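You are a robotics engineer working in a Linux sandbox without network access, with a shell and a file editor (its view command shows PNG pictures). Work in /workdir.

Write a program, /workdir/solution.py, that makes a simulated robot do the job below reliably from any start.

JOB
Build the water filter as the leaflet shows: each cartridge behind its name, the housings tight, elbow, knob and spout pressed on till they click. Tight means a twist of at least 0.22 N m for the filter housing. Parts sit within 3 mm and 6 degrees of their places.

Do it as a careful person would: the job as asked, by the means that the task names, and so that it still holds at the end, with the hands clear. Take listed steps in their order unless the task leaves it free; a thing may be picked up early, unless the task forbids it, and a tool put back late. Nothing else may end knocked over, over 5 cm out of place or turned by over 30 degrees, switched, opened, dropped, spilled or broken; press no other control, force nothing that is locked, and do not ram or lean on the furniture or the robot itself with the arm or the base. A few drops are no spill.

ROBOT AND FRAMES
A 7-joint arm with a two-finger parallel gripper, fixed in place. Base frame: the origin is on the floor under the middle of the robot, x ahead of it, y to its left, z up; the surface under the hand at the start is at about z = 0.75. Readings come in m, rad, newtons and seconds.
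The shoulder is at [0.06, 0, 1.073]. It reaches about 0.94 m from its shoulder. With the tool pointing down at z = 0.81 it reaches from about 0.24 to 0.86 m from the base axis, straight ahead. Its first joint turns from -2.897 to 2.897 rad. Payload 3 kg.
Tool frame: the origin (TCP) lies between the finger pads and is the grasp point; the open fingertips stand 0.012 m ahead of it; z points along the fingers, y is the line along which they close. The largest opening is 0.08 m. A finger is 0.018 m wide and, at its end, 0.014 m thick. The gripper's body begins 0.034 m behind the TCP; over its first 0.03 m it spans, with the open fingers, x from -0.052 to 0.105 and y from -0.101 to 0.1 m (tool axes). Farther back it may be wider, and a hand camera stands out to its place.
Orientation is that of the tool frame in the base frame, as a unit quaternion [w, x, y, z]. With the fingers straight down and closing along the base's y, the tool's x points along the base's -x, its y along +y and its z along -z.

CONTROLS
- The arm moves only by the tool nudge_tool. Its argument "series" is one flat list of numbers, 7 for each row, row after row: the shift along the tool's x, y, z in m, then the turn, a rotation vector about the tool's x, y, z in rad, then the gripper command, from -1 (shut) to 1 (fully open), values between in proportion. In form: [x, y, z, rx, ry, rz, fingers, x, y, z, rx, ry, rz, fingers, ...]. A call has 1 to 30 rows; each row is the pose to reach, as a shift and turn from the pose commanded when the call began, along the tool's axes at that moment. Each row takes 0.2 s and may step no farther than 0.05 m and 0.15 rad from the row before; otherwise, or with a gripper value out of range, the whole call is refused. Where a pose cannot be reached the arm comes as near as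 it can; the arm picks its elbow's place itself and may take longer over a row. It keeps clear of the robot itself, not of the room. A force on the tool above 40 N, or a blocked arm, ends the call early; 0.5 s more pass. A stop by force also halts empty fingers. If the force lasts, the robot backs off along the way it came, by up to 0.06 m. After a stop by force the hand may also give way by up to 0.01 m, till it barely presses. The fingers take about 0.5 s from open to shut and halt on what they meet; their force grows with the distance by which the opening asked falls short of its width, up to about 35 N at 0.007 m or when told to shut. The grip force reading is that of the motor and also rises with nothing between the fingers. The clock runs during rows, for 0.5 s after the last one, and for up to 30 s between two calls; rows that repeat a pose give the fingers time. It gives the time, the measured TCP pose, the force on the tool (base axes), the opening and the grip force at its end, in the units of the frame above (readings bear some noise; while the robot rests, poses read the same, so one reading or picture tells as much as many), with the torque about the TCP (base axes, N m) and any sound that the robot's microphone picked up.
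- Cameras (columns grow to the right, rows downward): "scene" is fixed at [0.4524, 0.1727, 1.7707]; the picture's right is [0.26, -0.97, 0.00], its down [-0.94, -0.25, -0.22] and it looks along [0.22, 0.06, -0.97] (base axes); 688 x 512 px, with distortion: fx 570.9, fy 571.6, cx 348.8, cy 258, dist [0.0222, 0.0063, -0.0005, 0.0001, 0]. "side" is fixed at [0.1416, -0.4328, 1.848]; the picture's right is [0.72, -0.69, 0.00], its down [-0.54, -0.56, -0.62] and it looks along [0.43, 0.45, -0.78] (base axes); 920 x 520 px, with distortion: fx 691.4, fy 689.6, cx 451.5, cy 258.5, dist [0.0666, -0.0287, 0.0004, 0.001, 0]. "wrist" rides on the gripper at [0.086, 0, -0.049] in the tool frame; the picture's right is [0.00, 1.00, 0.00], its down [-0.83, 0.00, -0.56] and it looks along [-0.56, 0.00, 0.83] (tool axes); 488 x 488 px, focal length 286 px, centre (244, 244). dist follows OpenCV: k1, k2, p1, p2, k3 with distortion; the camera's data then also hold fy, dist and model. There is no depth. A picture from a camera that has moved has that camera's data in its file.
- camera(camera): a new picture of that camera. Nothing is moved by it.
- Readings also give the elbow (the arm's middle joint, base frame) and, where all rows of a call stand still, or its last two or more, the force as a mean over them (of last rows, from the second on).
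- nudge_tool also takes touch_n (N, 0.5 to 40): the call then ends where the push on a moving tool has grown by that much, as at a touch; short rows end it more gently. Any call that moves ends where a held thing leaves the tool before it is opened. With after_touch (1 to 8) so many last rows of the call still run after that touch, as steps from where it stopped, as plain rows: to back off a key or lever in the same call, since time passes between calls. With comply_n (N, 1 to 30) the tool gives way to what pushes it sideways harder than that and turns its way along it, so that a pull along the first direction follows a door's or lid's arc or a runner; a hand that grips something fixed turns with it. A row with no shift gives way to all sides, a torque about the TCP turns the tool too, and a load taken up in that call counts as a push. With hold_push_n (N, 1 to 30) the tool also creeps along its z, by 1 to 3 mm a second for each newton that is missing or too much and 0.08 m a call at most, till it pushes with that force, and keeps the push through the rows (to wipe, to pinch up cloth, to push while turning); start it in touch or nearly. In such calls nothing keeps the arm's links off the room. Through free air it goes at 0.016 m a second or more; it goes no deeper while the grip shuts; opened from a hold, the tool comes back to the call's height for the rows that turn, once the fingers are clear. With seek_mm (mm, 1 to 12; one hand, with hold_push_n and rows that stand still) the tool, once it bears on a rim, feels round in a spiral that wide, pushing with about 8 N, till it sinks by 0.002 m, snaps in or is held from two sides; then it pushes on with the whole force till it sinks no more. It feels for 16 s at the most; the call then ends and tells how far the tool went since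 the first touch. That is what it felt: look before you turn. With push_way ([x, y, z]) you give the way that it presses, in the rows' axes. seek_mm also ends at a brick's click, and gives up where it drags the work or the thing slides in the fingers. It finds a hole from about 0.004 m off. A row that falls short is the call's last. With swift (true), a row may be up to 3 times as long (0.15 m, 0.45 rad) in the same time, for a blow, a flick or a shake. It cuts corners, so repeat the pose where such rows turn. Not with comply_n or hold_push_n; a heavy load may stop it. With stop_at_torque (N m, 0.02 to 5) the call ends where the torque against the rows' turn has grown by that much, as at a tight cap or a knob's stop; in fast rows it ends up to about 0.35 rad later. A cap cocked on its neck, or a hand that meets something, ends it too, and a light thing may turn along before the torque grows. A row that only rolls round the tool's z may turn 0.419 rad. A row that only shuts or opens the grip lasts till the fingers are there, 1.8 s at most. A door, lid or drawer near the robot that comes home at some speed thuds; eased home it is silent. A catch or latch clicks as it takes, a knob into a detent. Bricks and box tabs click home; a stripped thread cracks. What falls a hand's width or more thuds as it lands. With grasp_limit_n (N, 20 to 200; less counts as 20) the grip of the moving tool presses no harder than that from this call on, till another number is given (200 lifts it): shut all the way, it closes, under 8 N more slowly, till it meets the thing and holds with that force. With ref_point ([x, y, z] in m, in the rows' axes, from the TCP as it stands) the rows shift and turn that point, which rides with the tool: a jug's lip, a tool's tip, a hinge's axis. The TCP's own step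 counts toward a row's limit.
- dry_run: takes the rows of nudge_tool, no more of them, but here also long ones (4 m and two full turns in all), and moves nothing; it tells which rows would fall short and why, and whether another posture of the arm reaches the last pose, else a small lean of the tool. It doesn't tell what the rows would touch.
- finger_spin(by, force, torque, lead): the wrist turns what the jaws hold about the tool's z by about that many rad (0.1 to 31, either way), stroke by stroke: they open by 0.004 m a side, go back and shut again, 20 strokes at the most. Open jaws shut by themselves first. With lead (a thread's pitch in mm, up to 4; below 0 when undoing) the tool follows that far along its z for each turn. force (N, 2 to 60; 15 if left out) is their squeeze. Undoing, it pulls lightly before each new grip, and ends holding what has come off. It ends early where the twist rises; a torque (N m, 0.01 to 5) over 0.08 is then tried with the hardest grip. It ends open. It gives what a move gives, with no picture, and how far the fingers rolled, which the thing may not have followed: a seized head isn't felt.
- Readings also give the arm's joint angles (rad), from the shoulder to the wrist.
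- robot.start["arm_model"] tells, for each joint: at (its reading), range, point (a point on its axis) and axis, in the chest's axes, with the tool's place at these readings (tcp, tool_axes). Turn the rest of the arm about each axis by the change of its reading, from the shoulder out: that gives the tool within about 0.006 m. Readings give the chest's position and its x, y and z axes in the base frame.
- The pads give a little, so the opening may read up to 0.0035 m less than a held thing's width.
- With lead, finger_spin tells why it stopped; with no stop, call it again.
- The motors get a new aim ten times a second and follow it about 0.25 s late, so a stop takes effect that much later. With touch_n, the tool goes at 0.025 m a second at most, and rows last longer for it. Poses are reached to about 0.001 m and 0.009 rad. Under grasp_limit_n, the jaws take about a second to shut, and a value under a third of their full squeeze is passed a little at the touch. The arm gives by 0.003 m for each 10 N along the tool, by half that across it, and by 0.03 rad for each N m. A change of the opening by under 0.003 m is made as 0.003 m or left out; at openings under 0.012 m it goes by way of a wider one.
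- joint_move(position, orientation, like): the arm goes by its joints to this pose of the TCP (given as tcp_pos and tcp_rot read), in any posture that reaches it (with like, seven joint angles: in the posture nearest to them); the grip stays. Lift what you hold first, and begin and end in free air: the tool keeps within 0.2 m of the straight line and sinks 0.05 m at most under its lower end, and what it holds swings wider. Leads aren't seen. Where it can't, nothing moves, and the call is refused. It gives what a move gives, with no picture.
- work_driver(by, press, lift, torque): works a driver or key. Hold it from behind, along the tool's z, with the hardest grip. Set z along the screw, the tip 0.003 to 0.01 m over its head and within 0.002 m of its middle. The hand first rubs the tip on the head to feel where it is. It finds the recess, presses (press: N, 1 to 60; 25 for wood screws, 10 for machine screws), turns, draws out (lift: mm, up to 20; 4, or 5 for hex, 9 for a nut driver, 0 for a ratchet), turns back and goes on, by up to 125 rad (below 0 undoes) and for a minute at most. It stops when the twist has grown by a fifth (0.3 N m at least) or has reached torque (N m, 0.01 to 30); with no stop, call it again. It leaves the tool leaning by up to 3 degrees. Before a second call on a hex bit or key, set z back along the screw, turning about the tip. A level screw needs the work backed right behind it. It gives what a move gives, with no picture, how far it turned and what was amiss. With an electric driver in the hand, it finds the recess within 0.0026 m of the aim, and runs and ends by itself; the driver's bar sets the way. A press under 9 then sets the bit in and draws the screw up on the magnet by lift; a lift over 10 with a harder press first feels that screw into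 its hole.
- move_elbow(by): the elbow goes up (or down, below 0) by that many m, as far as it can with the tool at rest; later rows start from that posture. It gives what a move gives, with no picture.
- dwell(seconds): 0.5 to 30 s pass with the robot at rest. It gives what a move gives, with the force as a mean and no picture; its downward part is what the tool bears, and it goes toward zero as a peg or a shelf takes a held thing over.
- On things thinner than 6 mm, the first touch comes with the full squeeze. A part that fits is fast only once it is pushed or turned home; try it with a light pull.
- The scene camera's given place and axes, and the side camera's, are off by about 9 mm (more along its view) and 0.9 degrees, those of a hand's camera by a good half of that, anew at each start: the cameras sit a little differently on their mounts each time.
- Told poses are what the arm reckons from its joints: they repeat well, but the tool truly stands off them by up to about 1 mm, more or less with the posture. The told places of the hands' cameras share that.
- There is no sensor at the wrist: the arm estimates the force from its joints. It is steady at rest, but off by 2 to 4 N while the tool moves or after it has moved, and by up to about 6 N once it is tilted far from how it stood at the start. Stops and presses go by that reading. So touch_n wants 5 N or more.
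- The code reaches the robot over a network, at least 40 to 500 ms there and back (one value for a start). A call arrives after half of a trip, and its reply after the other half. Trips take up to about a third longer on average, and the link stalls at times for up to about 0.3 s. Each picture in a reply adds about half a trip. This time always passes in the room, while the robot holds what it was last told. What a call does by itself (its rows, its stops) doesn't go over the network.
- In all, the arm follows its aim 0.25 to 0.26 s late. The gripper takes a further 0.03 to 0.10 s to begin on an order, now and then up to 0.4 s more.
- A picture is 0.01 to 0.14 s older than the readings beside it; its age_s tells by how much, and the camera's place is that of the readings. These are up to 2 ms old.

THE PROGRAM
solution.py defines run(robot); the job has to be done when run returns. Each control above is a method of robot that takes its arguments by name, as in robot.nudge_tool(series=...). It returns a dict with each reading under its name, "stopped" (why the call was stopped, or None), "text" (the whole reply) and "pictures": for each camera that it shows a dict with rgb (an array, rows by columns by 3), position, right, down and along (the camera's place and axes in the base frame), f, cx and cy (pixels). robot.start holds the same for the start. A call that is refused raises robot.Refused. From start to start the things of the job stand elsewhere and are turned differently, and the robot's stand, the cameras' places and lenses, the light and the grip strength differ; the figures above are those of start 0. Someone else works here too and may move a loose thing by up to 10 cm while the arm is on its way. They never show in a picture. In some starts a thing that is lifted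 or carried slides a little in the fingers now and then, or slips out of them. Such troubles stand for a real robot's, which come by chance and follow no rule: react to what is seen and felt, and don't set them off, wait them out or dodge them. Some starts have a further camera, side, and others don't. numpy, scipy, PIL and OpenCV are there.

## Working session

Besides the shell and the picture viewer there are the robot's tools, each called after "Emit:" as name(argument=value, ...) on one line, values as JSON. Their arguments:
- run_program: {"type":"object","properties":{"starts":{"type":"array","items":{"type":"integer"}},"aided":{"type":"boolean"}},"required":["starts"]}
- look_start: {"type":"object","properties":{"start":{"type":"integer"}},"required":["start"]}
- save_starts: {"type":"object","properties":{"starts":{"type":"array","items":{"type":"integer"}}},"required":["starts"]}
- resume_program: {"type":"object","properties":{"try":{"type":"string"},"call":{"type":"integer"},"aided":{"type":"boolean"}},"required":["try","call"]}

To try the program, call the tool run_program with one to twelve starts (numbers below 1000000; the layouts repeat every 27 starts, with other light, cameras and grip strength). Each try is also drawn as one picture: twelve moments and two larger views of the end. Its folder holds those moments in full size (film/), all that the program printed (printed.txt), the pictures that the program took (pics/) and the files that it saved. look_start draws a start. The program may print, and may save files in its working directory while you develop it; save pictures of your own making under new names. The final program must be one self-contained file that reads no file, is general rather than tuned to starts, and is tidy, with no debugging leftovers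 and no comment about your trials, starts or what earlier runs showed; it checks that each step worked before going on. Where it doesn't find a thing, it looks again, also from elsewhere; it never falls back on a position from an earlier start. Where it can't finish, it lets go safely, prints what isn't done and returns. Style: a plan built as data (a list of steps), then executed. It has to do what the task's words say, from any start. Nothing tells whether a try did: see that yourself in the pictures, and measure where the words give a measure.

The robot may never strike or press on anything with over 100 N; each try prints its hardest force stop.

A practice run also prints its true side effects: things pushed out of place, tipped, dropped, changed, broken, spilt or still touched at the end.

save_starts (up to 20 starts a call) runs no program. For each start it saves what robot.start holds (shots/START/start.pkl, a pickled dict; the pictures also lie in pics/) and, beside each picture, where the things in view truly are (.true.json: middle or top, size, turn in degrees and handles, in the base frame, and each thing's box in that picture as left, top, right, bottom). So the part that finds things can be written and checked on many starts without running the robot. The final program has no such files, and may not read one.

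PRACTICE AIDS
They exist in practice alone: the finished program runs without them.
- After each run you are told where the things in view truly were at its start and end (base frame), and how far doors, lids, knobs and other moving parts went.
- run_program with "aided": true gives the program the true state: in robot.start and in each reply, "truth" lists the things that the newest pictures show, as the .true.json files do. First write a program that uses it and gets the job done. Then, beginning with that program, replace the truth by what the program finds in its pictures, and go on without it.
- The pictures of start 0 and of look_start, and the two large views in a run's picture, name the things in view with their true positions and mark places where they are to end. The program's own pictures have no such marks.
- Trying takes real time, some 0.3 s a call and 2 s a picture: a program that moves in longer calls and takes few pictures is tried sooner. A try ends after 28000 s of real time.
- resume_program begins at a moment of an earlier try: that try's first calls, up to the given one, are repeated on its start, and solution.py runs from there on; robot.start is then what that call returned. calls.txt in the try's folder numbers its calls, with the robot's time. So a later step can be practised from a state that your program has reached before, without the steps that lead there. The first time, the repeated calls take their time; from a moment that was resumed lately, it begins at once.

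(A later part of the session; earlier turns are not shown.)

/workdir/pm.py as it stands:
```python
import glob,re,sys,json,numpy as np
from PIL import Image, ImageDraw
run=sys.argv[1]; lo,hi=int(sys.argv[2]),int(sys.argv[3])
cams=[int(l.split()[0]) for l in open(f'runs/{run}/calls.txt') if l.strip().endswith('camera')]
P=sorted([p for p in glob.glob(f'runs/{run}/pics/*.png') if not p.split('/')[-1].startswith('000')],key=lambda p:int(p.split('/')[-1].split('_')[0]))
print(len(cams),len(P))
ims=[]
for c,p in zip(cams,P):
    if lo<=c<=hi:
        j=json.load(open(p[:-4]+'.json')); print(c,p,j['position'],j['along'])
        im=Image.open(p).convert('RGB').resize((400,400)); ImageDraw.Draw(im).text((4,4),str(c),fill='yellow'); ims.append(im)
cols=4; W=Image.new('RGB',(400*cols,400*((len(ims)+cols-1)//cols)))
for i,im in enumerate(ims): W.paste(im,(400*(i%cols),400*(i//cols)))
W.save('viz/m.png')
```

View /workdir/viz/m1.png

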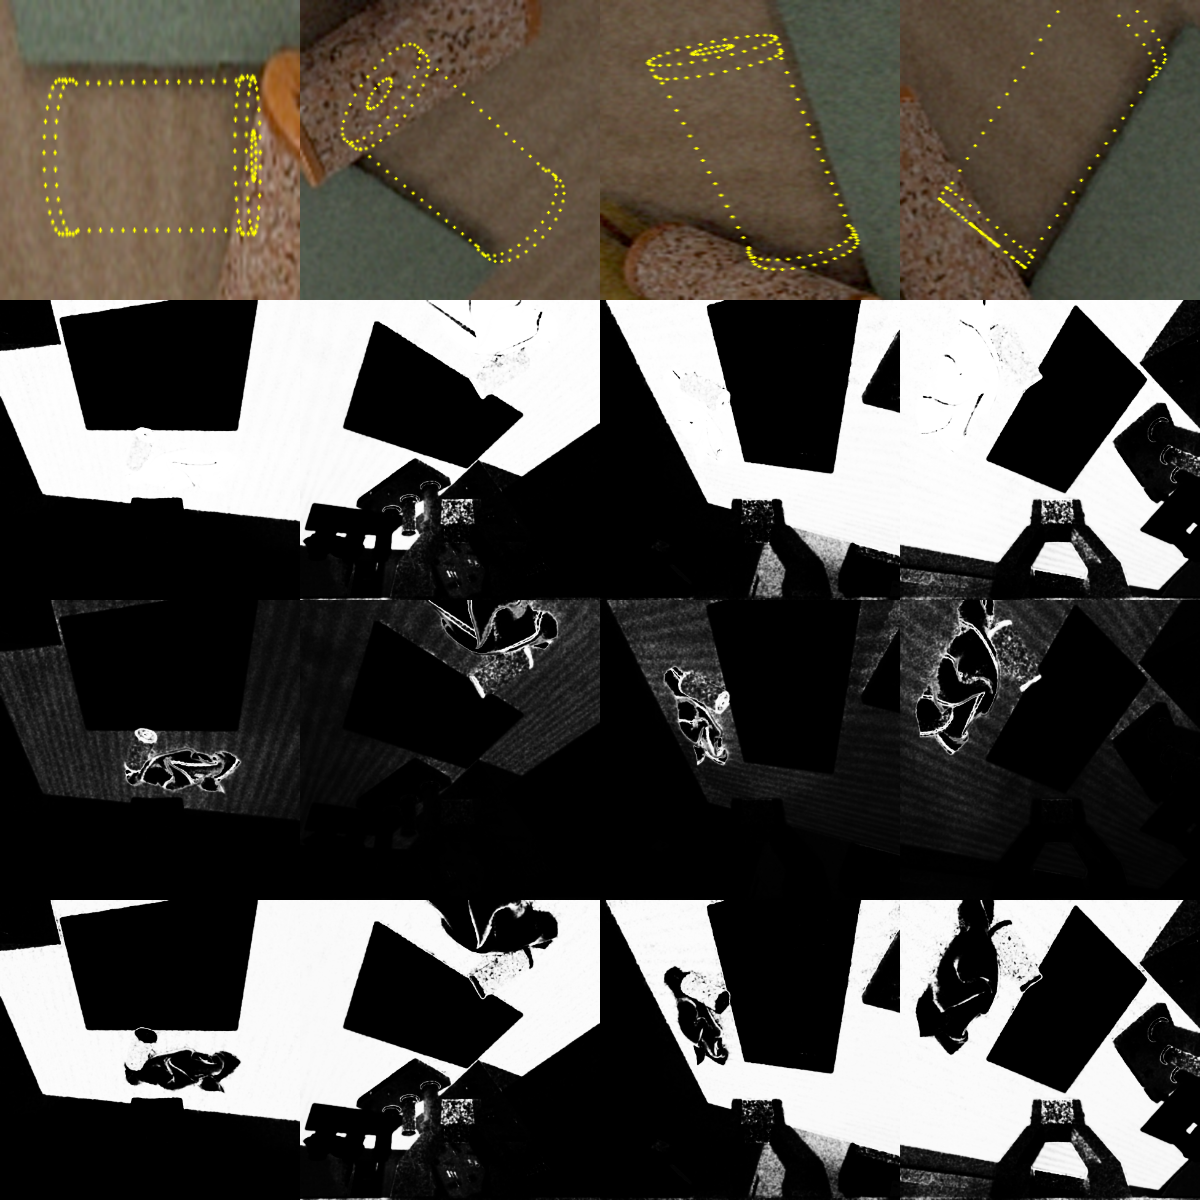

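```bash
cd /workdir && python pm.py 026_start121 99 160 | cut -c1-120; sed -n 108,160p runs/026_start121/calls.txt | awk '{printf "%s ", $0; if (NR%6==0) print ""}'
```

```text
53 53
99 runs/026_start121/pics/125_wrist.png [0.5796, 0.2469, 0.8647] [0.1499, 0.5528, -0.8198]
104 runs/026_start121/pics/130_wrist.png [0.5795, 0.2473, 0.8279] [0.1433, 0.5416, -0.8283]
106 runs/026_start121/pics/132_wrist.png [0.5797, 0.2473, 0.8527] [0.1436, 0.5417, -0.8282]
113 runs/026_start121/pics/140_wrist.png [0.8219, -0.0377, 1.0943] [-0.3221, 0.3976, -0.8591]
116 runs/026_start121/pics/144_wrist.png [0.5578, 0.0365, 1.0515] [0.7318, -0.0014, -0.6816]
119 runs/026_start121/pics/147_wrist.png [0.6858, -0.0052, 1.036] [0.4038, 0.3194, -0.8572]
123 runs/026_start121/pics/151_wrist.png [0.6617, 0.0148, 0.8934] [0.5883, 0.0603, -0.8064]
131 runs/026_start121/pics/160_wrist.png [0.6857, -0.0044, 1.0371] [0.4003, 0.3173, -0.8596]
135 runs/026_start121/pics/165_wrist.png [0.8256, 0.0613, 0.8989] [-0.4883, -0.2416, -0.8386]
144 runs/026_start121/pics/174_wrist.png [0.8229, 0.0515, 1.0367] [-0.5135, 0.0003, -0.8581]
148 runs/026_start121/pics/179_wrist.png [0.6997, -0.0089, 0.9065] [0.3965, 0.2546, -0.8821]
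156 runs/026_start121/pics/187_wrist.png [0.6852, -0.0042, 1.0356] [0.4057, 0.3192, -0.8565]
159 runs/026_start121/pics/191_wrist.png [0.6462, 0.0357, 0.887] [0.6495, -0.0784, -0.7563]
108 356.8 s dwell 109 358.6 s nudge_tool 110 360.2 s move_elbow 111 364.4 s nudge_tool 112 365.4 s nudge_tool 113 365.6 s camera 
114 373.0 s nudge_tool 115 375.3 s nudge_tool 116 375.6 s camera 117 381.6 s nudge_tool 118 382.6 s nudge_tool 119 382.8 s camera 
120 386.5 s nudge_tool 121 390.6 s nudge_tool 122 391.5 s nudge_tool 123 391.7 s camera 124 392.9 s nudge_tool 125 393.8 s nudge_tool 
126 396.0 s nudge_tool 127 397.3 s nudge_tool 128 398.4 s nudge_tool 129 400.2 s nudge_tool 130 404.7 s nudge_tool 131 405.0 s camera 
132 408.3 s nudge_tool 133 415.2 s nudge_tool 134 421.8 s nudge_tool 135 422.0 s camera 136 423.1 s nudge_tool 137 425.2 s nudge_tool 
138 426.5 s nudge_tool 139 427.6 s nudge_tool 140 429.4 s nudge_tool 141 431.4 s move_elbow 142 435.2 s nudge_tool 143 436.1 s nudge_tool 
144 436.4 s camera 145 439.7 s nudge_tool 146 446.1 s nudge_tool 147 449.1 s nudge_tool 148 449.3 s camera 149 450.5 s nudge_tool 
150 452.7 s nudge_tool 151 454.0 s nudge_tool 152 455.1 s nudge_tool 153 456.9 s nudge_tool 154 461.1 s nudge_tool 155 462.0 s nudge_tool 
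156 462.3 s camera 157 465.0 s nudge_tool 158 469.7 s nudge_tool 159 469.9 s camera 160 471.1 s nudge_tool 
```

View /workdir/viz/m.png

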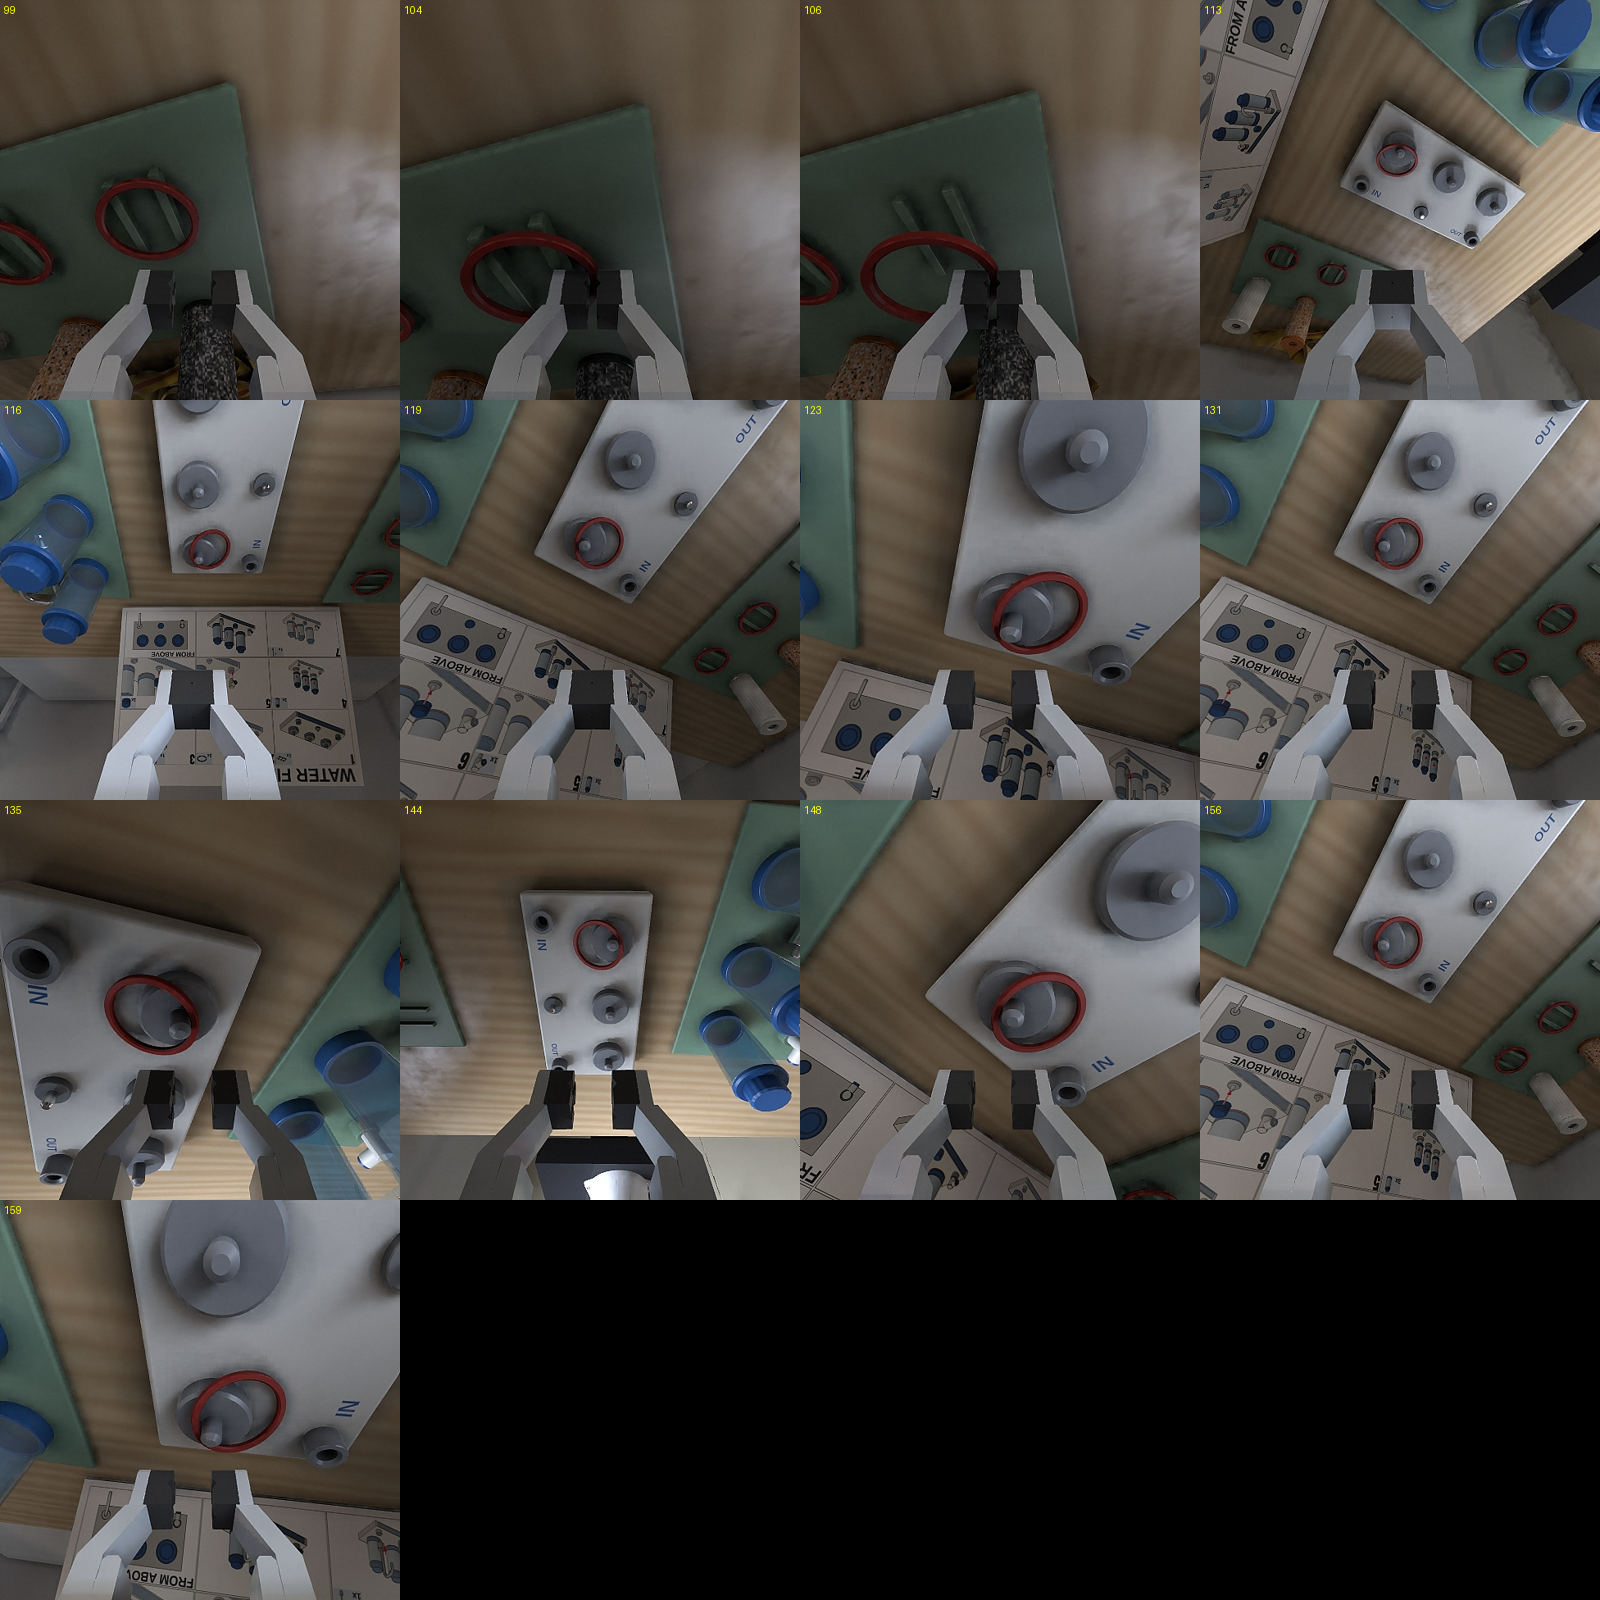

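```bash
cd /workdir && cat src/g_route.py
```

```text
# ---------------------------------------------------------------------------------------------
# Choosing grips, and stops on the way where one grip cannot do
# ---------------------------------------------------------------------------------------------

BACK_OUT = pose_of(-0.04 * Z)
REGRIP_COST = 8.0
REPEAT_COST = 5.0
DEAD_END_COST = 200.0


class Place(NamedTuple):
    """A pose on a carrier (None: the table), and the depth by which a part goes into it."""
    carrier: Thing
    local: np.ndarray
    depth: float = 0.0

    @property
    def pose(self):
        return self.local if self.carrier is None else self.carrier.pose @ self.local


class Room:
    """Rates tool poses by the room about the hand and the arm, and by their ease of reach."""

    def __init__(self, bench, *without):
        self.bench, self.linkage = bench, bench.arm.linkage
        self.firm, self.heaped = bench.relief(*without, heaps=False), bench.relief(*without)

    def costs(self, tools, openings):
        """Infinite where the tool cannot stand, or cannot back out along the fingers."""
        costs = np.full(len(tools), np.inf)
        tilts = np.arccos(np.clip(-tools[:, 2, 2], -1, 1))
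        stretch = np.maximum(self.linkage.stretch(tools), self.linkage.stretch(tools @ BACK_OUT))
        worth = np.flatnonzero((tilts < 68 * DEG) & (abs(tools[:, 2, 1]) < 0.24)
                               & (stretch < Linkage.REACH))
        for batch in np.array_split(worth, 1 + len(worth) // 300):
            if len(batch):
                costs[batch] = self.crowding(tools[batch], openings[batch])
        for tried in self.bench.tried:
            change = (tools - tried)[:, :3] / [0.4, 0.4, 0.4, 0.02]
            costs += REPEAT_COST * np.exp(-(change ** 2).sum((1, 2)))
        return (costs + 1.5 * tilts ** 2 + 10 * tools[:, 2, 1] ** 2
                + 100 * np.maximum(stretch - Linkage.EASY_REACH, 0))

    def crowding(self, tools, openings):
        costs, gap = np.full(len(tools), np.inf), self.firm.gap
        fingers, hand = finger_points(tools, openings), placed(tools, HAND)
        scraping = np.maximum(0.5 * MM - gap(fingers), 0)
        free = np.flatnonzero(scraping < 2 * MM)
        free = free[gap(hand[free]) > 3 * MM]
        if len(free):
            _, margins, forearms = self.linkage.solve(tools[free])
            back = BACK_OUT[2, 3] * tools[free, None, :3, 2]
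            fingers, body = fingers[free], np.concatenate([hand[free], forearms], 1)
            near = np.minimum(gap(fingers + 5 * MM * Z), gap(fingers + back / 2))
            wide = np.min([gap(body), gap(body + back), gap(fingers + back) + 2 * MM], 0)
            indoors = self.bench.indoors(body[:, ::7] + back, 0.02)
            sound = (margins > 0.08) & (wide > 3 * MM) & indoors
            brushing = np.maximum(6 * MM - self.heaped.gap(body), 0)
            costs[free[sound]] = (8 * np.exp(-np.maximum(near, -MM) / (2.5 * MM))
                                  + 12 * np.exp(-np.maximum(wide, 0) / (4 * MM))
                                  + 150 * brushing + 10 * np.maximum(0.35 - margins, 0))[sound]
        return costs + 8 * scraping / MM

    def rate(self, kind, poses):
        """For a part at each pose: the cost of each grip, and its best spin about its own axis."""
        spins = SPINS if kind.round else SPINS[:1]
        holds, _, openings, _ = (np.array(column)[:, None] for column in zip(*kind.grips))
        tools = np.array(poses)[:, None, None] @ spins @ holds
        openings = np.broadcast_to(openings, tools.shape[:3])
        costs = self.costs(tools.reshape(-1, 4, 4), openings.ravel()).reshape(openings.shape)
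        return costs.min(2), spins[costs.argmin(2)]


class Route:
    """The cheapest way of a part to its place, with up to three stops to change the grip.

    With `via_stop` it does not go there directly. No stop lies near a thing to `spare`."""

    def __init__(self, bench, thing, goal, via_stop=False, spare=None):
        self.bench, self.thing, self.kind, self.goal = bench, thing, thing.kind, goal
        self.via_stop, self.spare = via_stop, spare
        if bench.held is thing:
            self.kind = replace(self.kind, grips=[bench.grip, *self.kind.grips])
        self.room = Room(bench, thing)
        self.own = np.array([grip.cost for grip in self.kind.grips])
        (direct,), (self.goal_spins,) = self.room.rate(self.kind, [goal.pose])
        self.direct = direct + self.own

    def stops(self):
        """Places to leave the part at, each with the pose that it then rests in."""
        bench, kind, stops = self.bench, self.kind, []
        if kind.stemmed:
            for holder in bench.holders:
                places = [Place(bench.tray, pose, 14 * MM)
                          for pose in holder @ pose_of(2 * MM * Z) @ SPINS]
                stops += [(place, place.pose) for place in places]
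        spot = self.free_spot()
        for rest in kind.rests[kind.stemmed:3] if spot is not None else ():
            for yaw in SPINS[:1] if kind.spins_freely(rest) else SPINS[::2]:
                for tilt in (0, -30 * DEG, 30 * DEG) if kind.squat else (0,):
                    poses = [yaw @ rest @ turned(Y, angle) for angle in (tilt, 0)]
                    left, lying_pose = (shifted(pose, spot - self.footing(pose)) for pose in poses)
                    stops.append((Place(None, left), lying_pose))
        if self.spare:
            stops = [stop for stop in stops if length(stop[1][:3, 3] - self.spare.middle) > 0.1]
        outline = kind.shape.outline
        return [(place, rests) for place, rests in stops
                if self.room.firm.gap(placed(place.pose, outline) + (place.depth + 2 * MM) * Z) > 0]

    def footing(self, pose):
        """The point under the part's middle, level with its lowest point."""
        points = placed(pose, self.kind.shape.skin)
        return np.r_[points[:, :2].mean(0), points[:, 2].min()]

    def free_spot(self):
        """A bare place on the table, within easy reach and far from everything."""
        bench, cells = self.bench, self.bench.clear
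        if not len(cells):
            return None
        others = np.vstack([some(bench.heaps, 500) if len(bench.heaps) else bench.heaps,
                            *(thing.outline for thing in bench.things(self.thing))])
        room = KDTree(others[:, :2]).query(cells[:, :2])[0]
        awkwardness = 0.5 * abs(bench.arm.linkage.radius(cells) - 0.45)
        return cells[np.argmax(np.minimum(room, 0.13) - awkwardness)]

    @cached_property
    def detour(self):
        """For each grip: the cost by way of the best stop, and that stop."""
        stops = self.stops()
        if not stops:
            return np.full(len(self.own), np.inf), [None] * len(self.own)
        leaving, spins = self.room.rate(self.kind, [place.pose for place, _ in stops])
        taking, settled = leaving.copy(), [k for k, (place, rests) in enumerate(stops)
                                           if not np.allclose(place.pose, rests)]
        if settled:
            taking[settled] = self.room.rate(self.kind, [stops[k][1] for k in settled])[0]
            leaving[settled] += 3
        onward = self.direct
        for _ in range(3):
            rest_of_way = np.minimum((taking + onward).min(1, keepdims=True), DEAD_END_COST)
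            costs = leaving + rest_of_way + REGRIP_COST + self.own
            onward = np.minimum(self.direct, costs.min(0))
        return costs.min(0), [stops[k][0]._replace(local=stops[k][0].local @ spins[k, grip])
                              for grip, k in enumerate(costs.argmin(0))]

    def first_grip(self):
        """The grip to take the part with, if there is one."""
        (costs,), (spins,) = self.room.rate(self.kind, [self.thing.pose])
        totals = costs + (np.inf if self.via_stop else self.direct)
        if totals.min() > costs.min() + REGRIP_COST + 2 and np.isfinite(costs).any():
            totals = np.minimum(totals, costs + self.detour[0])
        if totals.min() > DEAD_END_COST:
            return None
        best = int(np.argmin(totals))
        grip = self.kind.grips[best]
        return grip._replace(tool=spins[best] @ grip.tool)

    def destination(self):
        """Where to go with the part as it is held: to the goal or to a stop."""
        direct = np.inf if self.via_stop else self.direct[0]
        if direct > REGRIP_COST + 2 and self.detour[0][0] < direct:
            return self.detour[1][0]
        if not np.isfinite(direct):
            raise Mishap("there is no room to put it down")
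        return self.goal._replace(local=self.goal.local @ self.goal_spins[0])
```

```bash
cd /workdir && for d in runs/01[6-9]* runs/02[0-46]*; do s=$(cat $d/printed.txt $d/trace.txt 2>/dev/null | grep -a "slipped from\|slid through" | sort -u | cut -c1-70 | head -3 | tr '\n' '|'); e=$(grep -a -c "is built" $d/printed.txt); [ -n "$s" ] && echo "$d built=$e $s"; done; ls -d runs/01[6-9]* runs/02[0-46]* | wc -l; cat src/c_arm.py
```

```text
runs/016_start10 built=1 [192] !! spout: the part slipped from the fingers|spout: the part slipped from the fingers|
runs/017_start31 built=0 [153] !! sediment cartridge: the part slipped from the fingers|sediment cartridge: the part slipped from the fingers|
runs/018_start59 built=1 [458] !! mineral cartridge: the part slipped from the fingers|[576] !! housing: the part slipped from the fingers|housing: the part slipped from the fingers|
runs/018_start64 built=1 [557] !! elbow: the part slipped from the fingers|elbow: the part slipped from the fingers|
runs/019_start58 built=1 [284] !! housing: the part slipped from the fingers|housing: the part slipped from the fingers|
runs/019_start76 built=1 [195] !! sediment cartridge: the part slipped from the fingers|[605] !! spout: the part slipped from the fingers|sediment cartridge: the part slipped from the fingers|
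runs/020_start100 built=1 knob: the part slipped from the fingers|
runs/020_start107 built=0 mineral cartridge: the part slipped from the fingers|
runs/023_start110 built=1 elbow: the part slipped from the fingers|
runs/026_start117 built=0 mineral cartridge: the part slipped from the fingers|
runs/026_start121 built=0 seal ring: the part slipped from the fingers|
67


# ---------------------------------------------------------------------------------------------
# Room to move: the hand's outline and a height map of the table
# ---------------------------------------------------------------------------------------------

FINGER = np.vstack([box_points((-9, 9), (0, 14), (0, 12), 4),
                    box_points((-9, 9), (0, 18), (-12, 0), 6),
                    box_points((-10, 10), (0, 27), (-34, -16), 7)])
FINGERS = np.vstack([FINGER, FINGER * [1, -1, 1]])
FINGER_SIDE = np.repeat([1.0, -1.0], len(FINGER))
HAND = np.vstack([box_points((-21, 21), (-102, 102), (-44, -34), 10),
                  box_points((-32, 32), (-104, 104), (-100, -50), 11),
                  box_points((-52, -25), (-18, 18), (-90, -39), 9),
                  box_points((72, 105), (-20, 20), (-85, -39), 9),
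                  box_points((32, 72), (-14, 14), (-100, -60), 14),
                  box_points((-45, 45), (-85, 45), (-165, -100), 18)])
LINK_BALL = 0.056 * np.vstack([[-Z], circle(Z, 12), unit(circle(Z, 10) - 0.8 * Z)])


def finger_points(tools, openings):
    """The fingers' outline for a stack of tool poses, each with its own opening."""
    apart = np.reshape(openings, (-1, 1, 1)) / 2 * FINGER_SIDE[:, None]
    return placed(tools, FINGERS) + apart * tools[:, None, :3, 1]


class Relief:
    """The highest point of things over each cell of the table, widened by several margins."""

    CELL = 2 * MM
    MARGINS = np.array([2, 4, 8, 14, 22]) * MM

    def __init__(self, points, floor=TABLE):
        self.floor, self.corner = floor, points[:, :2].min(0) - 0.03
        size = ((points[:, :2].max(0) + 0.03 - self.corner) / self.CELL).astype(int) + 1
        self.height = np.full(size, floor, np.float32)
        np.maximum.at(self.height, self.cells(points), points[:, 2])
        widths = 2 * np.round(self.MARGINS / self.CELL).astype(int) + 1
        self.widened = np.stack([
            cv2.dilate(self.height, cv2.getStructuringElement(cv2.MORPH_ELLIPSE, (width, width)))
            for width in widths])

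    def cells(self, points):
        index = ((points[..., :2] - self.corner) / self.CELL).astype(np.int32)
        return tuple(np.clip(index[..., k], 0, self.height.shape[k] - 1) for k in (0, 1))

    def gap(self, points):
        """The least distance from each set of points to the relief; below zero if inside it."""
        cells, heights = self.cells(points), points[..., 2].astype(np.float32)
        above = np.stack([(heights - layer[cells]).min(-1) for layer in self.widened], -1)
        gap = np.hypot(np.r_[0, self.MARGINS[:-1]], np.maximum(above, 0)).min(-1)
        return np.where(above[..., 0] < 0, above[..., 0], np.minimum(gap, self.MARGINS[-1]))

    def fringe(self, layer):
        """Points just outside the things, at their height."""
        inner, outer = self.widened[layer - 1], self.widened[layer]
        cells = np.argwhere((outer > self.floor) & (inner == self.floor))
        return np.c_[self.corner + (cells + 0.5) * self.CELL, outer[tuple(cells.T)]]

    def buried(self, points):
        """The share of the points that lie inside things."""
        return (points[:, 2] < self.height[self.cells(points)] - 4 * MM).mean()

    def is_bare(self, points):
        """Whether nothing stands at or next to any of the points."""
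        return (self.widened[2][self.cells(points)] <= self.floor).all()

    def lift_to_clear(self, points):
        """How far the points have to rise to pass over everything with the widest margin."""
        return float((self.widened[-1][self.cells(points)] - points[..., 2]).max()
                     + self.MARGINS[-1])


# ---------------------------------------------------------------------------------------------
# The arm
# ---------------------------------------------------------------------------------------------

class Linkage:
    """The arm's kinematics, with the third joint kept straight."""

    REACH = 0.712
    EASY_REACH = 0.67

    def __init__(self, start):
        model = start["arm_model"]
        chest, tool = np.eye(4), np.eye(4)
        chest[:3] = np.c_[np.transpose(start["chest axes"]), start["chest position"]]
        tool[:3] = np.c_[np.transpose(model["tool_axes"]), model["tcp"]]
        self.tool = chest @ tool
        self.rest, self.limits = np.array(model["at"]), np.array(model["range"])
        self.points = placed(chest, model["point"])
        self.axes = unit(np.array(model["axis"]) @ chest[:3, :3].T)
        self.shoulder = self.points[1]
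        wrist = placed(np.linalg.inv(self.tool), self.points[5:6])[0]
        self.wrist_back, self.wrist_aside = -wrist[2], length(wrist[:2])

    def azimuth(self, places):
        return np.arctan2(places[..., 1] - self.shoulder[1], places[..., 0] - self.shoulder[0])

    def radius(self, places):
        return length((places - self.shoulder)[..., :2])

    def stretch(self, tools):
        """About how far the wrist is from the shoulder at these tool poses."""
        along = tools[..., :3, 2]
        home = self.shoulder - tools[..., :3, 3] + self.wrist_back * along
        aside = unit(home - (home * along).sum(-1, keepdims=True) * along)
        return length(home - self.wrist_aside * aside)

    def forward(self, joints):
        """Tool poses, and each joint's point and axis, for a stack of joint angles."""
        frame = np.tile(np.eye(4), (len(joints), 1, 1))
        link = frame.copy()
        points, axes = [], []
        for point, axis, angle in zip(self.points, self.axes, (joints - self.rest).T):
            points.append(frame[:, :3, :3] @ point + frame[:, :3, 3])
            axes.append(frame[:, :3, :3] @ axis)
            link[:, :3, :3] = Rotation.from_rotvec(angle[:, None] * axis).as_matrix()
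            link[:, :3, 3] = point - link[:, :3, :3] @ point
            frame = frame @ link
        return frame @ self.tool, np.stack(points, 1), np.stack(axes, 1)

    def solve(self, tools, wrist=None):
        """Joint angles for tool poses, their least margin to a limit, and the forearm's outline.

        With `wrist`, the last three joints are kept near those angles."""
        joints = np.tile([0, 0.5, 0, 1.6, 0, 1.0, 0], (len(tools), 1))
        joints[:, 0] = self.azimuth(tools[:, :3, 3])
        joints[:, 6] = joints[:, 0] - lean_and_spin(tools)[1]
        if wrist is not None:
            joints = np.c_[self.solve(tools)[0][:, :4], np.tile(wrist, (len(tools), 1))]
        for _ in range(20):
            now, points, axes = self.forward(joints)
            error = np.c_[4 * (tools - now)[:, :3, 3], turn_of(tools @ np.linalg.inv(now))]
            slopes = np.concatenate([4 * np.cross(axes, now[:, None, :3, 3] - points), axes], 2)
            slopes[:, 2] = 0
            normal = slopes @ np.swapaxes(slopes, 1, 2) + 0.003 * np.eye(7)
            joints += np.clip(np.linalg.solve(normal, slopes @ error[..., None])[..., 0], -0.4, 0.4)
            joints[:, 3] = np.maximum(joints[:, 3], 0.55)
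        middle = self.limits[6].mean() if wrist is None else wrist[2]
        joints[:, 6] = middle + wrapped(joints[:, 6] - middle)
        margin = np.minimum(joints - self.limits[:, 0], self.limits[:, 1] - joints).min(1)
        margin[length(error) > 0.01] = -1
        return joints, margin, self.forearm(tools, points[:, 3], points[:, 5], axes[:, 5])

    def forearm(self, tools, elbow, wrist, across):
        behind = tools[:, :3, 3] - self.wrist_back * tools[:, :3, 2]
        balls = [behind, (behind + wrist) / 2, wrist - 0.025 * across, wrist + 0.075 * across]
        balls += [wrist + share * (elbow - wrist) + aside * across
                  for share, aside in ((0.15, 0.06), (0.3, 0.04), (0.5, 0.0))]
        return (np.stack(balls, 1)[:, :, None] + LINK_BALL).reshape(len(tools), -1, 3)

    def course(self, first, last, joints):
        """Poses round the shoulder from one to another, turned as the joints turn evenly."""
        shares = np.linspace(0, 1, 80)[:, None]
        ends = np.vstack([self.solve(first[None], joints[4:])[0], self.solve(last[None])[0]])
        tools = self.forward(ends[0] + shares * (ends[1] - ends[0]))[0]
        misses = [turn_of(between(tools[k], end)) for k, end in ((0, first), (-1, last))]
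        amends = Rotation.from_rotvec((1 - shares) * misses[0] + shares * misses[1])
        tools[:, :3, :3] = tools[:, :3, :3] @ amends.as_matrix()
        places = np.array([first[:3, 3], last[:3, 3]])
        ends = np.c_[self.azimuth(places), self.radius(places), places[:, 2]]
        azimuths, radii, heights = (ends[0] + shares * (ends[1] - ends[0])).T
        tools[:, :3, 3] = np.c_[self.shoulder[0] + radii * np.cos(azimuths),
                                self.shoulder[1] + radii * np.sin(azimuths), heights]
        steps = between(tools[:-1], tools[1:])
        strides = np.maximum(length(steps[:, :3, 3]) / 0.04, length(turn_of(steps)) / 0.09)
        return some(tools, int(strides.sum()) + 2)


def lean_and_spin(tools):
    """Splits tool poses into a lean (a level rotation vector) and a spin about the vertical."""
    x, y, z, w = Rotation.from_matrix((tools @ DOWNWARD)[..., :3, :3]).as_quat().T
    spin = 2 * np.arctan2(z, w)
    lean = Rotation.from_quat(np.transpose([x, y, z, w])) * Rotation.from_rotvec(
        -np.multiply.outer(spin, Z))
    return lean.as_rotvec(), spin


GIVE = 0.3 * MM  # by which the arm gives way to each newton


class Arm:
    """Moves the tool, and keeps the newest readings."""

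    def __init__(self, robot):
        self.robot = robot
        self.linkage = Linkage(robot.start)
        self.opening, self.clicked = robot.start["gripper_width"], False
        self.note(robot.start)

    def note(self, reading):
        self.reading = reading
        self.pose = pose_of(reading["tcp_pos"],
                            Rotation.from_quat(np.roll(reading["tcp_rot"], -1)).as_rotvec())
        self.width = reading["gripper_width"]
        self.force = np.array(reading["wrist_force"])
        for sound in re.findall("click|snap|pop", str(reading.get("heard", ""))):
            self.clicked = sound != "pop"
        return reading["stopped"]

    def follow(self, poses, **options):
        """Runs through the poses, one row each. Returns why it was stopped, if it was."""
        grip = float(np.clip(self.opening / 0.04 - 1, -1, 1))
        origin, poses = self.pose, list(poses)
        while poses:
            rows, last = [], origin
            while poses and len(rows) < 30 and (not rows or length(rows[-1][3:6]) < 2.2):
                last = poses.pop(0)
                step = between(origin, last)
                rows.append(np.r_[step[:3, 3], turn_of(step), grip])
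            series = np.concatenate(rows).tolist()
            stopped = self.note(self.robot.nudge_tool(series=series, **options))
            if stopped and "left the tool" in stopped:
                raise Mishap("the part slipped from the fingers")
            if stopped or "out of reach" in self.reading["text"]:
                return stopped or "out of reach"
            origin = last
        return None

    @staticmethod
    def line(first, last, stride):
        """Rows from one pose straight to another."""
        way, turn = (last - first)[:3, 3], turn_of(between(first, last))
        count = max(1, int(np.ceil(max(length(way) / stride, length(turn) / 0.1))))
        return [shifted(first, share * way) @ pose_of(turn=share * turn)
                for share in np.arange(1, count + 1) / count]

    def move(self, goal, stride=0.015, **options):
        return self.follow(self.line(self.pose, goal, stride), **options)

    def move_freely(self, goal, stride=0.015):
        """A straight move through free air that ends right at the goal."""
        self.expect_free(self.move(goal, stride))
        self.settle(goal)

    def feel(self, goal, force=8.0, stride=0.004):
        """Moves gently toward the goal until something is met. Returns how much way is left."""
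        left = np.inf
        for _ in range(3):
            stopped = self.move(goal, stride, touch_n=force)
            before, left = left, length((goal - self.pose)[:3, 3])
            if not stopped or before - left < 1 * MM:
                break
        return left

    def push_down(self, force, seek=0.0):
        """Pushes down with a force, after feeling for a hole `seek` far round; then eases off."""
        idle, down = self.force[2], self.pose[:3, :3].T @ -Z
        self.follow([self.pose] * 10, hold_push_n=force, push_way=down.tolist(),
                    **({"seek_mm": seek / MM} if seek else {}))
        for _ in range(3):
            if self.force[2] - idle > 9:
                self.follow([shifted(self.pose, (self.force[2] - idle - 6) * GIVE * Z)] * 3)

    def settle(self, goal):
        if length((goal - self.pose)[:3, 3]) > 0.6 * MM:
            self.expect_free(self.move(goal))

    @staticmethod
    def expect_free(stopped):
        if stopped:
            raise Mishap(f"a move was cut short ({stopped})")

    def set_fingers(self, opening):
        """Opens or shuts the fingers and waits for them; 0 shuts with full force."""
        self.opening = opening
        self.follow([self.pose] * 3)

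    def within_reach(self, tool):
        """The pose, drawn toward the shoulder as far as the arm's length demands."""
        while self.linkage.stretch(tool) > Linkage.REACH:
            tool = shifted(tool, -2 * MM * heading(self.linkage.azimuth(tool[:3, 3])))
        return tool

    def raise_elbow(self):
        """Brings the elbow back up if it has drifted aside."""
        if abs(self.reading["joint angles"][2]) > 0.5:
            with suppress(self.robot.Refused):
                self.note(self.robot.move_elbow(by=0.15))

    def travel(self, goal, relief, load=np.empty((0, 3))):
        """Goes up, across and down to the goal, with a load (tool frame) clear of the relief."""
        self.raise_elbow()
        ends, level = (self.pose, goal), max(self.pose[2, 3], goal[2, 3])
        for _ in range(3):
            first, last = (self.within_reach(shifted(end, (level - end[2, 3]) * Z)) for end in ends)
            across = self.linkage.course(first, last, self.reading["joint angles"])
            across = np.array([self.within_reach(tool) for tool in across])
            outline = np.concatenate([placed(across, np.vstack([HAND, load])),
                                      finger_points(across, max(self.width, self.opening)),
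                                      self.linkage.solve(across)[2]], 1)
            lift = max(relief.lift_to_clear(outline), 0)
            across[:, 2, 3] += lift
            level += lift
            if lift < 5 * MM:
                break
        across = [self.within_reach(tool) for tool in across]
        rows = self.upright_line(self.pose, across[0]) + across[:1]
        for before, after in zip(across, across[1:]):
            rows += self.line(before, after, 0.045)
        rows += across[-1:] * 2 + self.upright_line(goal, across[-1])[-2::-1] + [goal] * 2
        self.expect_free(self.follow(rows))
        self.settle(goal)

    def upright_line(self, low, high):
        """Rows from a low pose to one above it, which stay plumb as long as the reach allows."""
        rows = [low]
        for rise in spread(0, high[2, 3] - low[2, 3], 0.025)[1:]:
            rows += self.line(rows[-1], self.within_reach(shifted(low, rise * Z)), 0.03)
        return rows[1:] + self.line(rows[-1], high, 0.03)
```

```bash
cd /workdir && cat src/a_frames.py | sed -n 1,200p
```

```text
"""Builds the water filter: rings, cartridges, housings, elbow, knob and spout.

Things are found by fitting their shapes to pictures of the wrist camera. Every grip, view and
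path is chosen against a height map of what was seen. PLAN, at the end, lists the steps.
"""
import copy
import re
from contextlib import suppress
from dataclasses import dataclass, replace
from functools import cached_property
from typing import Callable, NamedTuple

import cv2
import numpy as np
from scipy import ndimage
from scipy.spatial import ConvexHull, KDTree
from scipy.spatial.transform import Rotation

MM = 0.001
DEG = np.pi / 180
TABLE = 0.75
X, Y, Z = np.eye(3)


class Mishap(Exception):
    """Something did not go as planned; the step is tried again from a fresh look."""


# ---------------------------------------------------------------------------------------------
# Poses (4 x 4 matrices)
# ---------------------------------------------------------------------------------------------

def pose_of(at=(0, 0, 0), turn=(0, 0, 0)):
    """A pose from a place and a rotation vector."""
    pose = np.eye(4)
    pose[:3, :3] = Rotation.from_rotvec(turn).as_matrix()
    pose[:3, 3] = at
    return pose


def turned(axis, angle):
    return pose_of(turn=np.multiply(axis, angle))


def shifted(pose, by):
    return pose_of(at=by) @ pose


def placed(pose, points):
    """Points taken through a pose, or through each of a stack of poses."""
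    return np.asarray(points) @ np.swapaxes(pose[..., :3, :3], -1, -2) + pose[..., None, :3, 3]


def turn_of(pose):
    return Rotation.from_matrix(pose[..., :3, :3]).as_rotvec()


def between(first, second):
    """The second pose as seen from the first."""
    return np.linalg.inv(first) @ second


def unit(vectors):
    return vectors / (np.linalg.norm(vectors, axis=-1, keepdims=True) + 1e-12)


def length(vectors):
    return np.linalg.norm(vectors, axis=-1)


def wrapped(angle):
    return (angle + np.pi) % (2 * np.pi) - np.pi


def heading(angle):
    return np.array([np.cos(angle), np.sin(angle), 0.0])


def spread(low, high, spacing):
    """Evenly spaced values that include both ends."""
    return np.linspace(low, high, int(np.ceil(abs(high - low) / spacing - 1e-9)) + 1)


def some(points, most):
    return points[np.linspace(0, len(points) - 1, min(most, len(points))).astype(int)]


def lattice(*axes):
    return np.stack(np.meshgrid(*axes, indexing="ij"), -1).reshape(-1, len(axes))


def box_points(x, y, z, spacing):
    """Points on the faces of a box whose sides are given as ranges in mm."""
    points = lattice(*(spread(*side, spacing) for side in (x, y, z)))
    on_face = (points == points.min(0)).any(1) | (points == points.max(0)).any(1)
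    return points[on_face] * MM


def circle(axis, count):
    """Unit vectors all round an axis."""
    first = unit(np.cross(axis, X if abs(axis[0]) < 0.9 else Y))
    angles = (np.arange(count)[:, None] + 0.5) * 2 * np.pi / count
    return np.cos(angles) * first + np.sin(angles) * np.cross(axis, first)


SPINS = np.array([turned(Z, angle) for angle in np.arange(0, 360, 15) * DEG])
DOWNWARD = turned(Y, np.pi)
```

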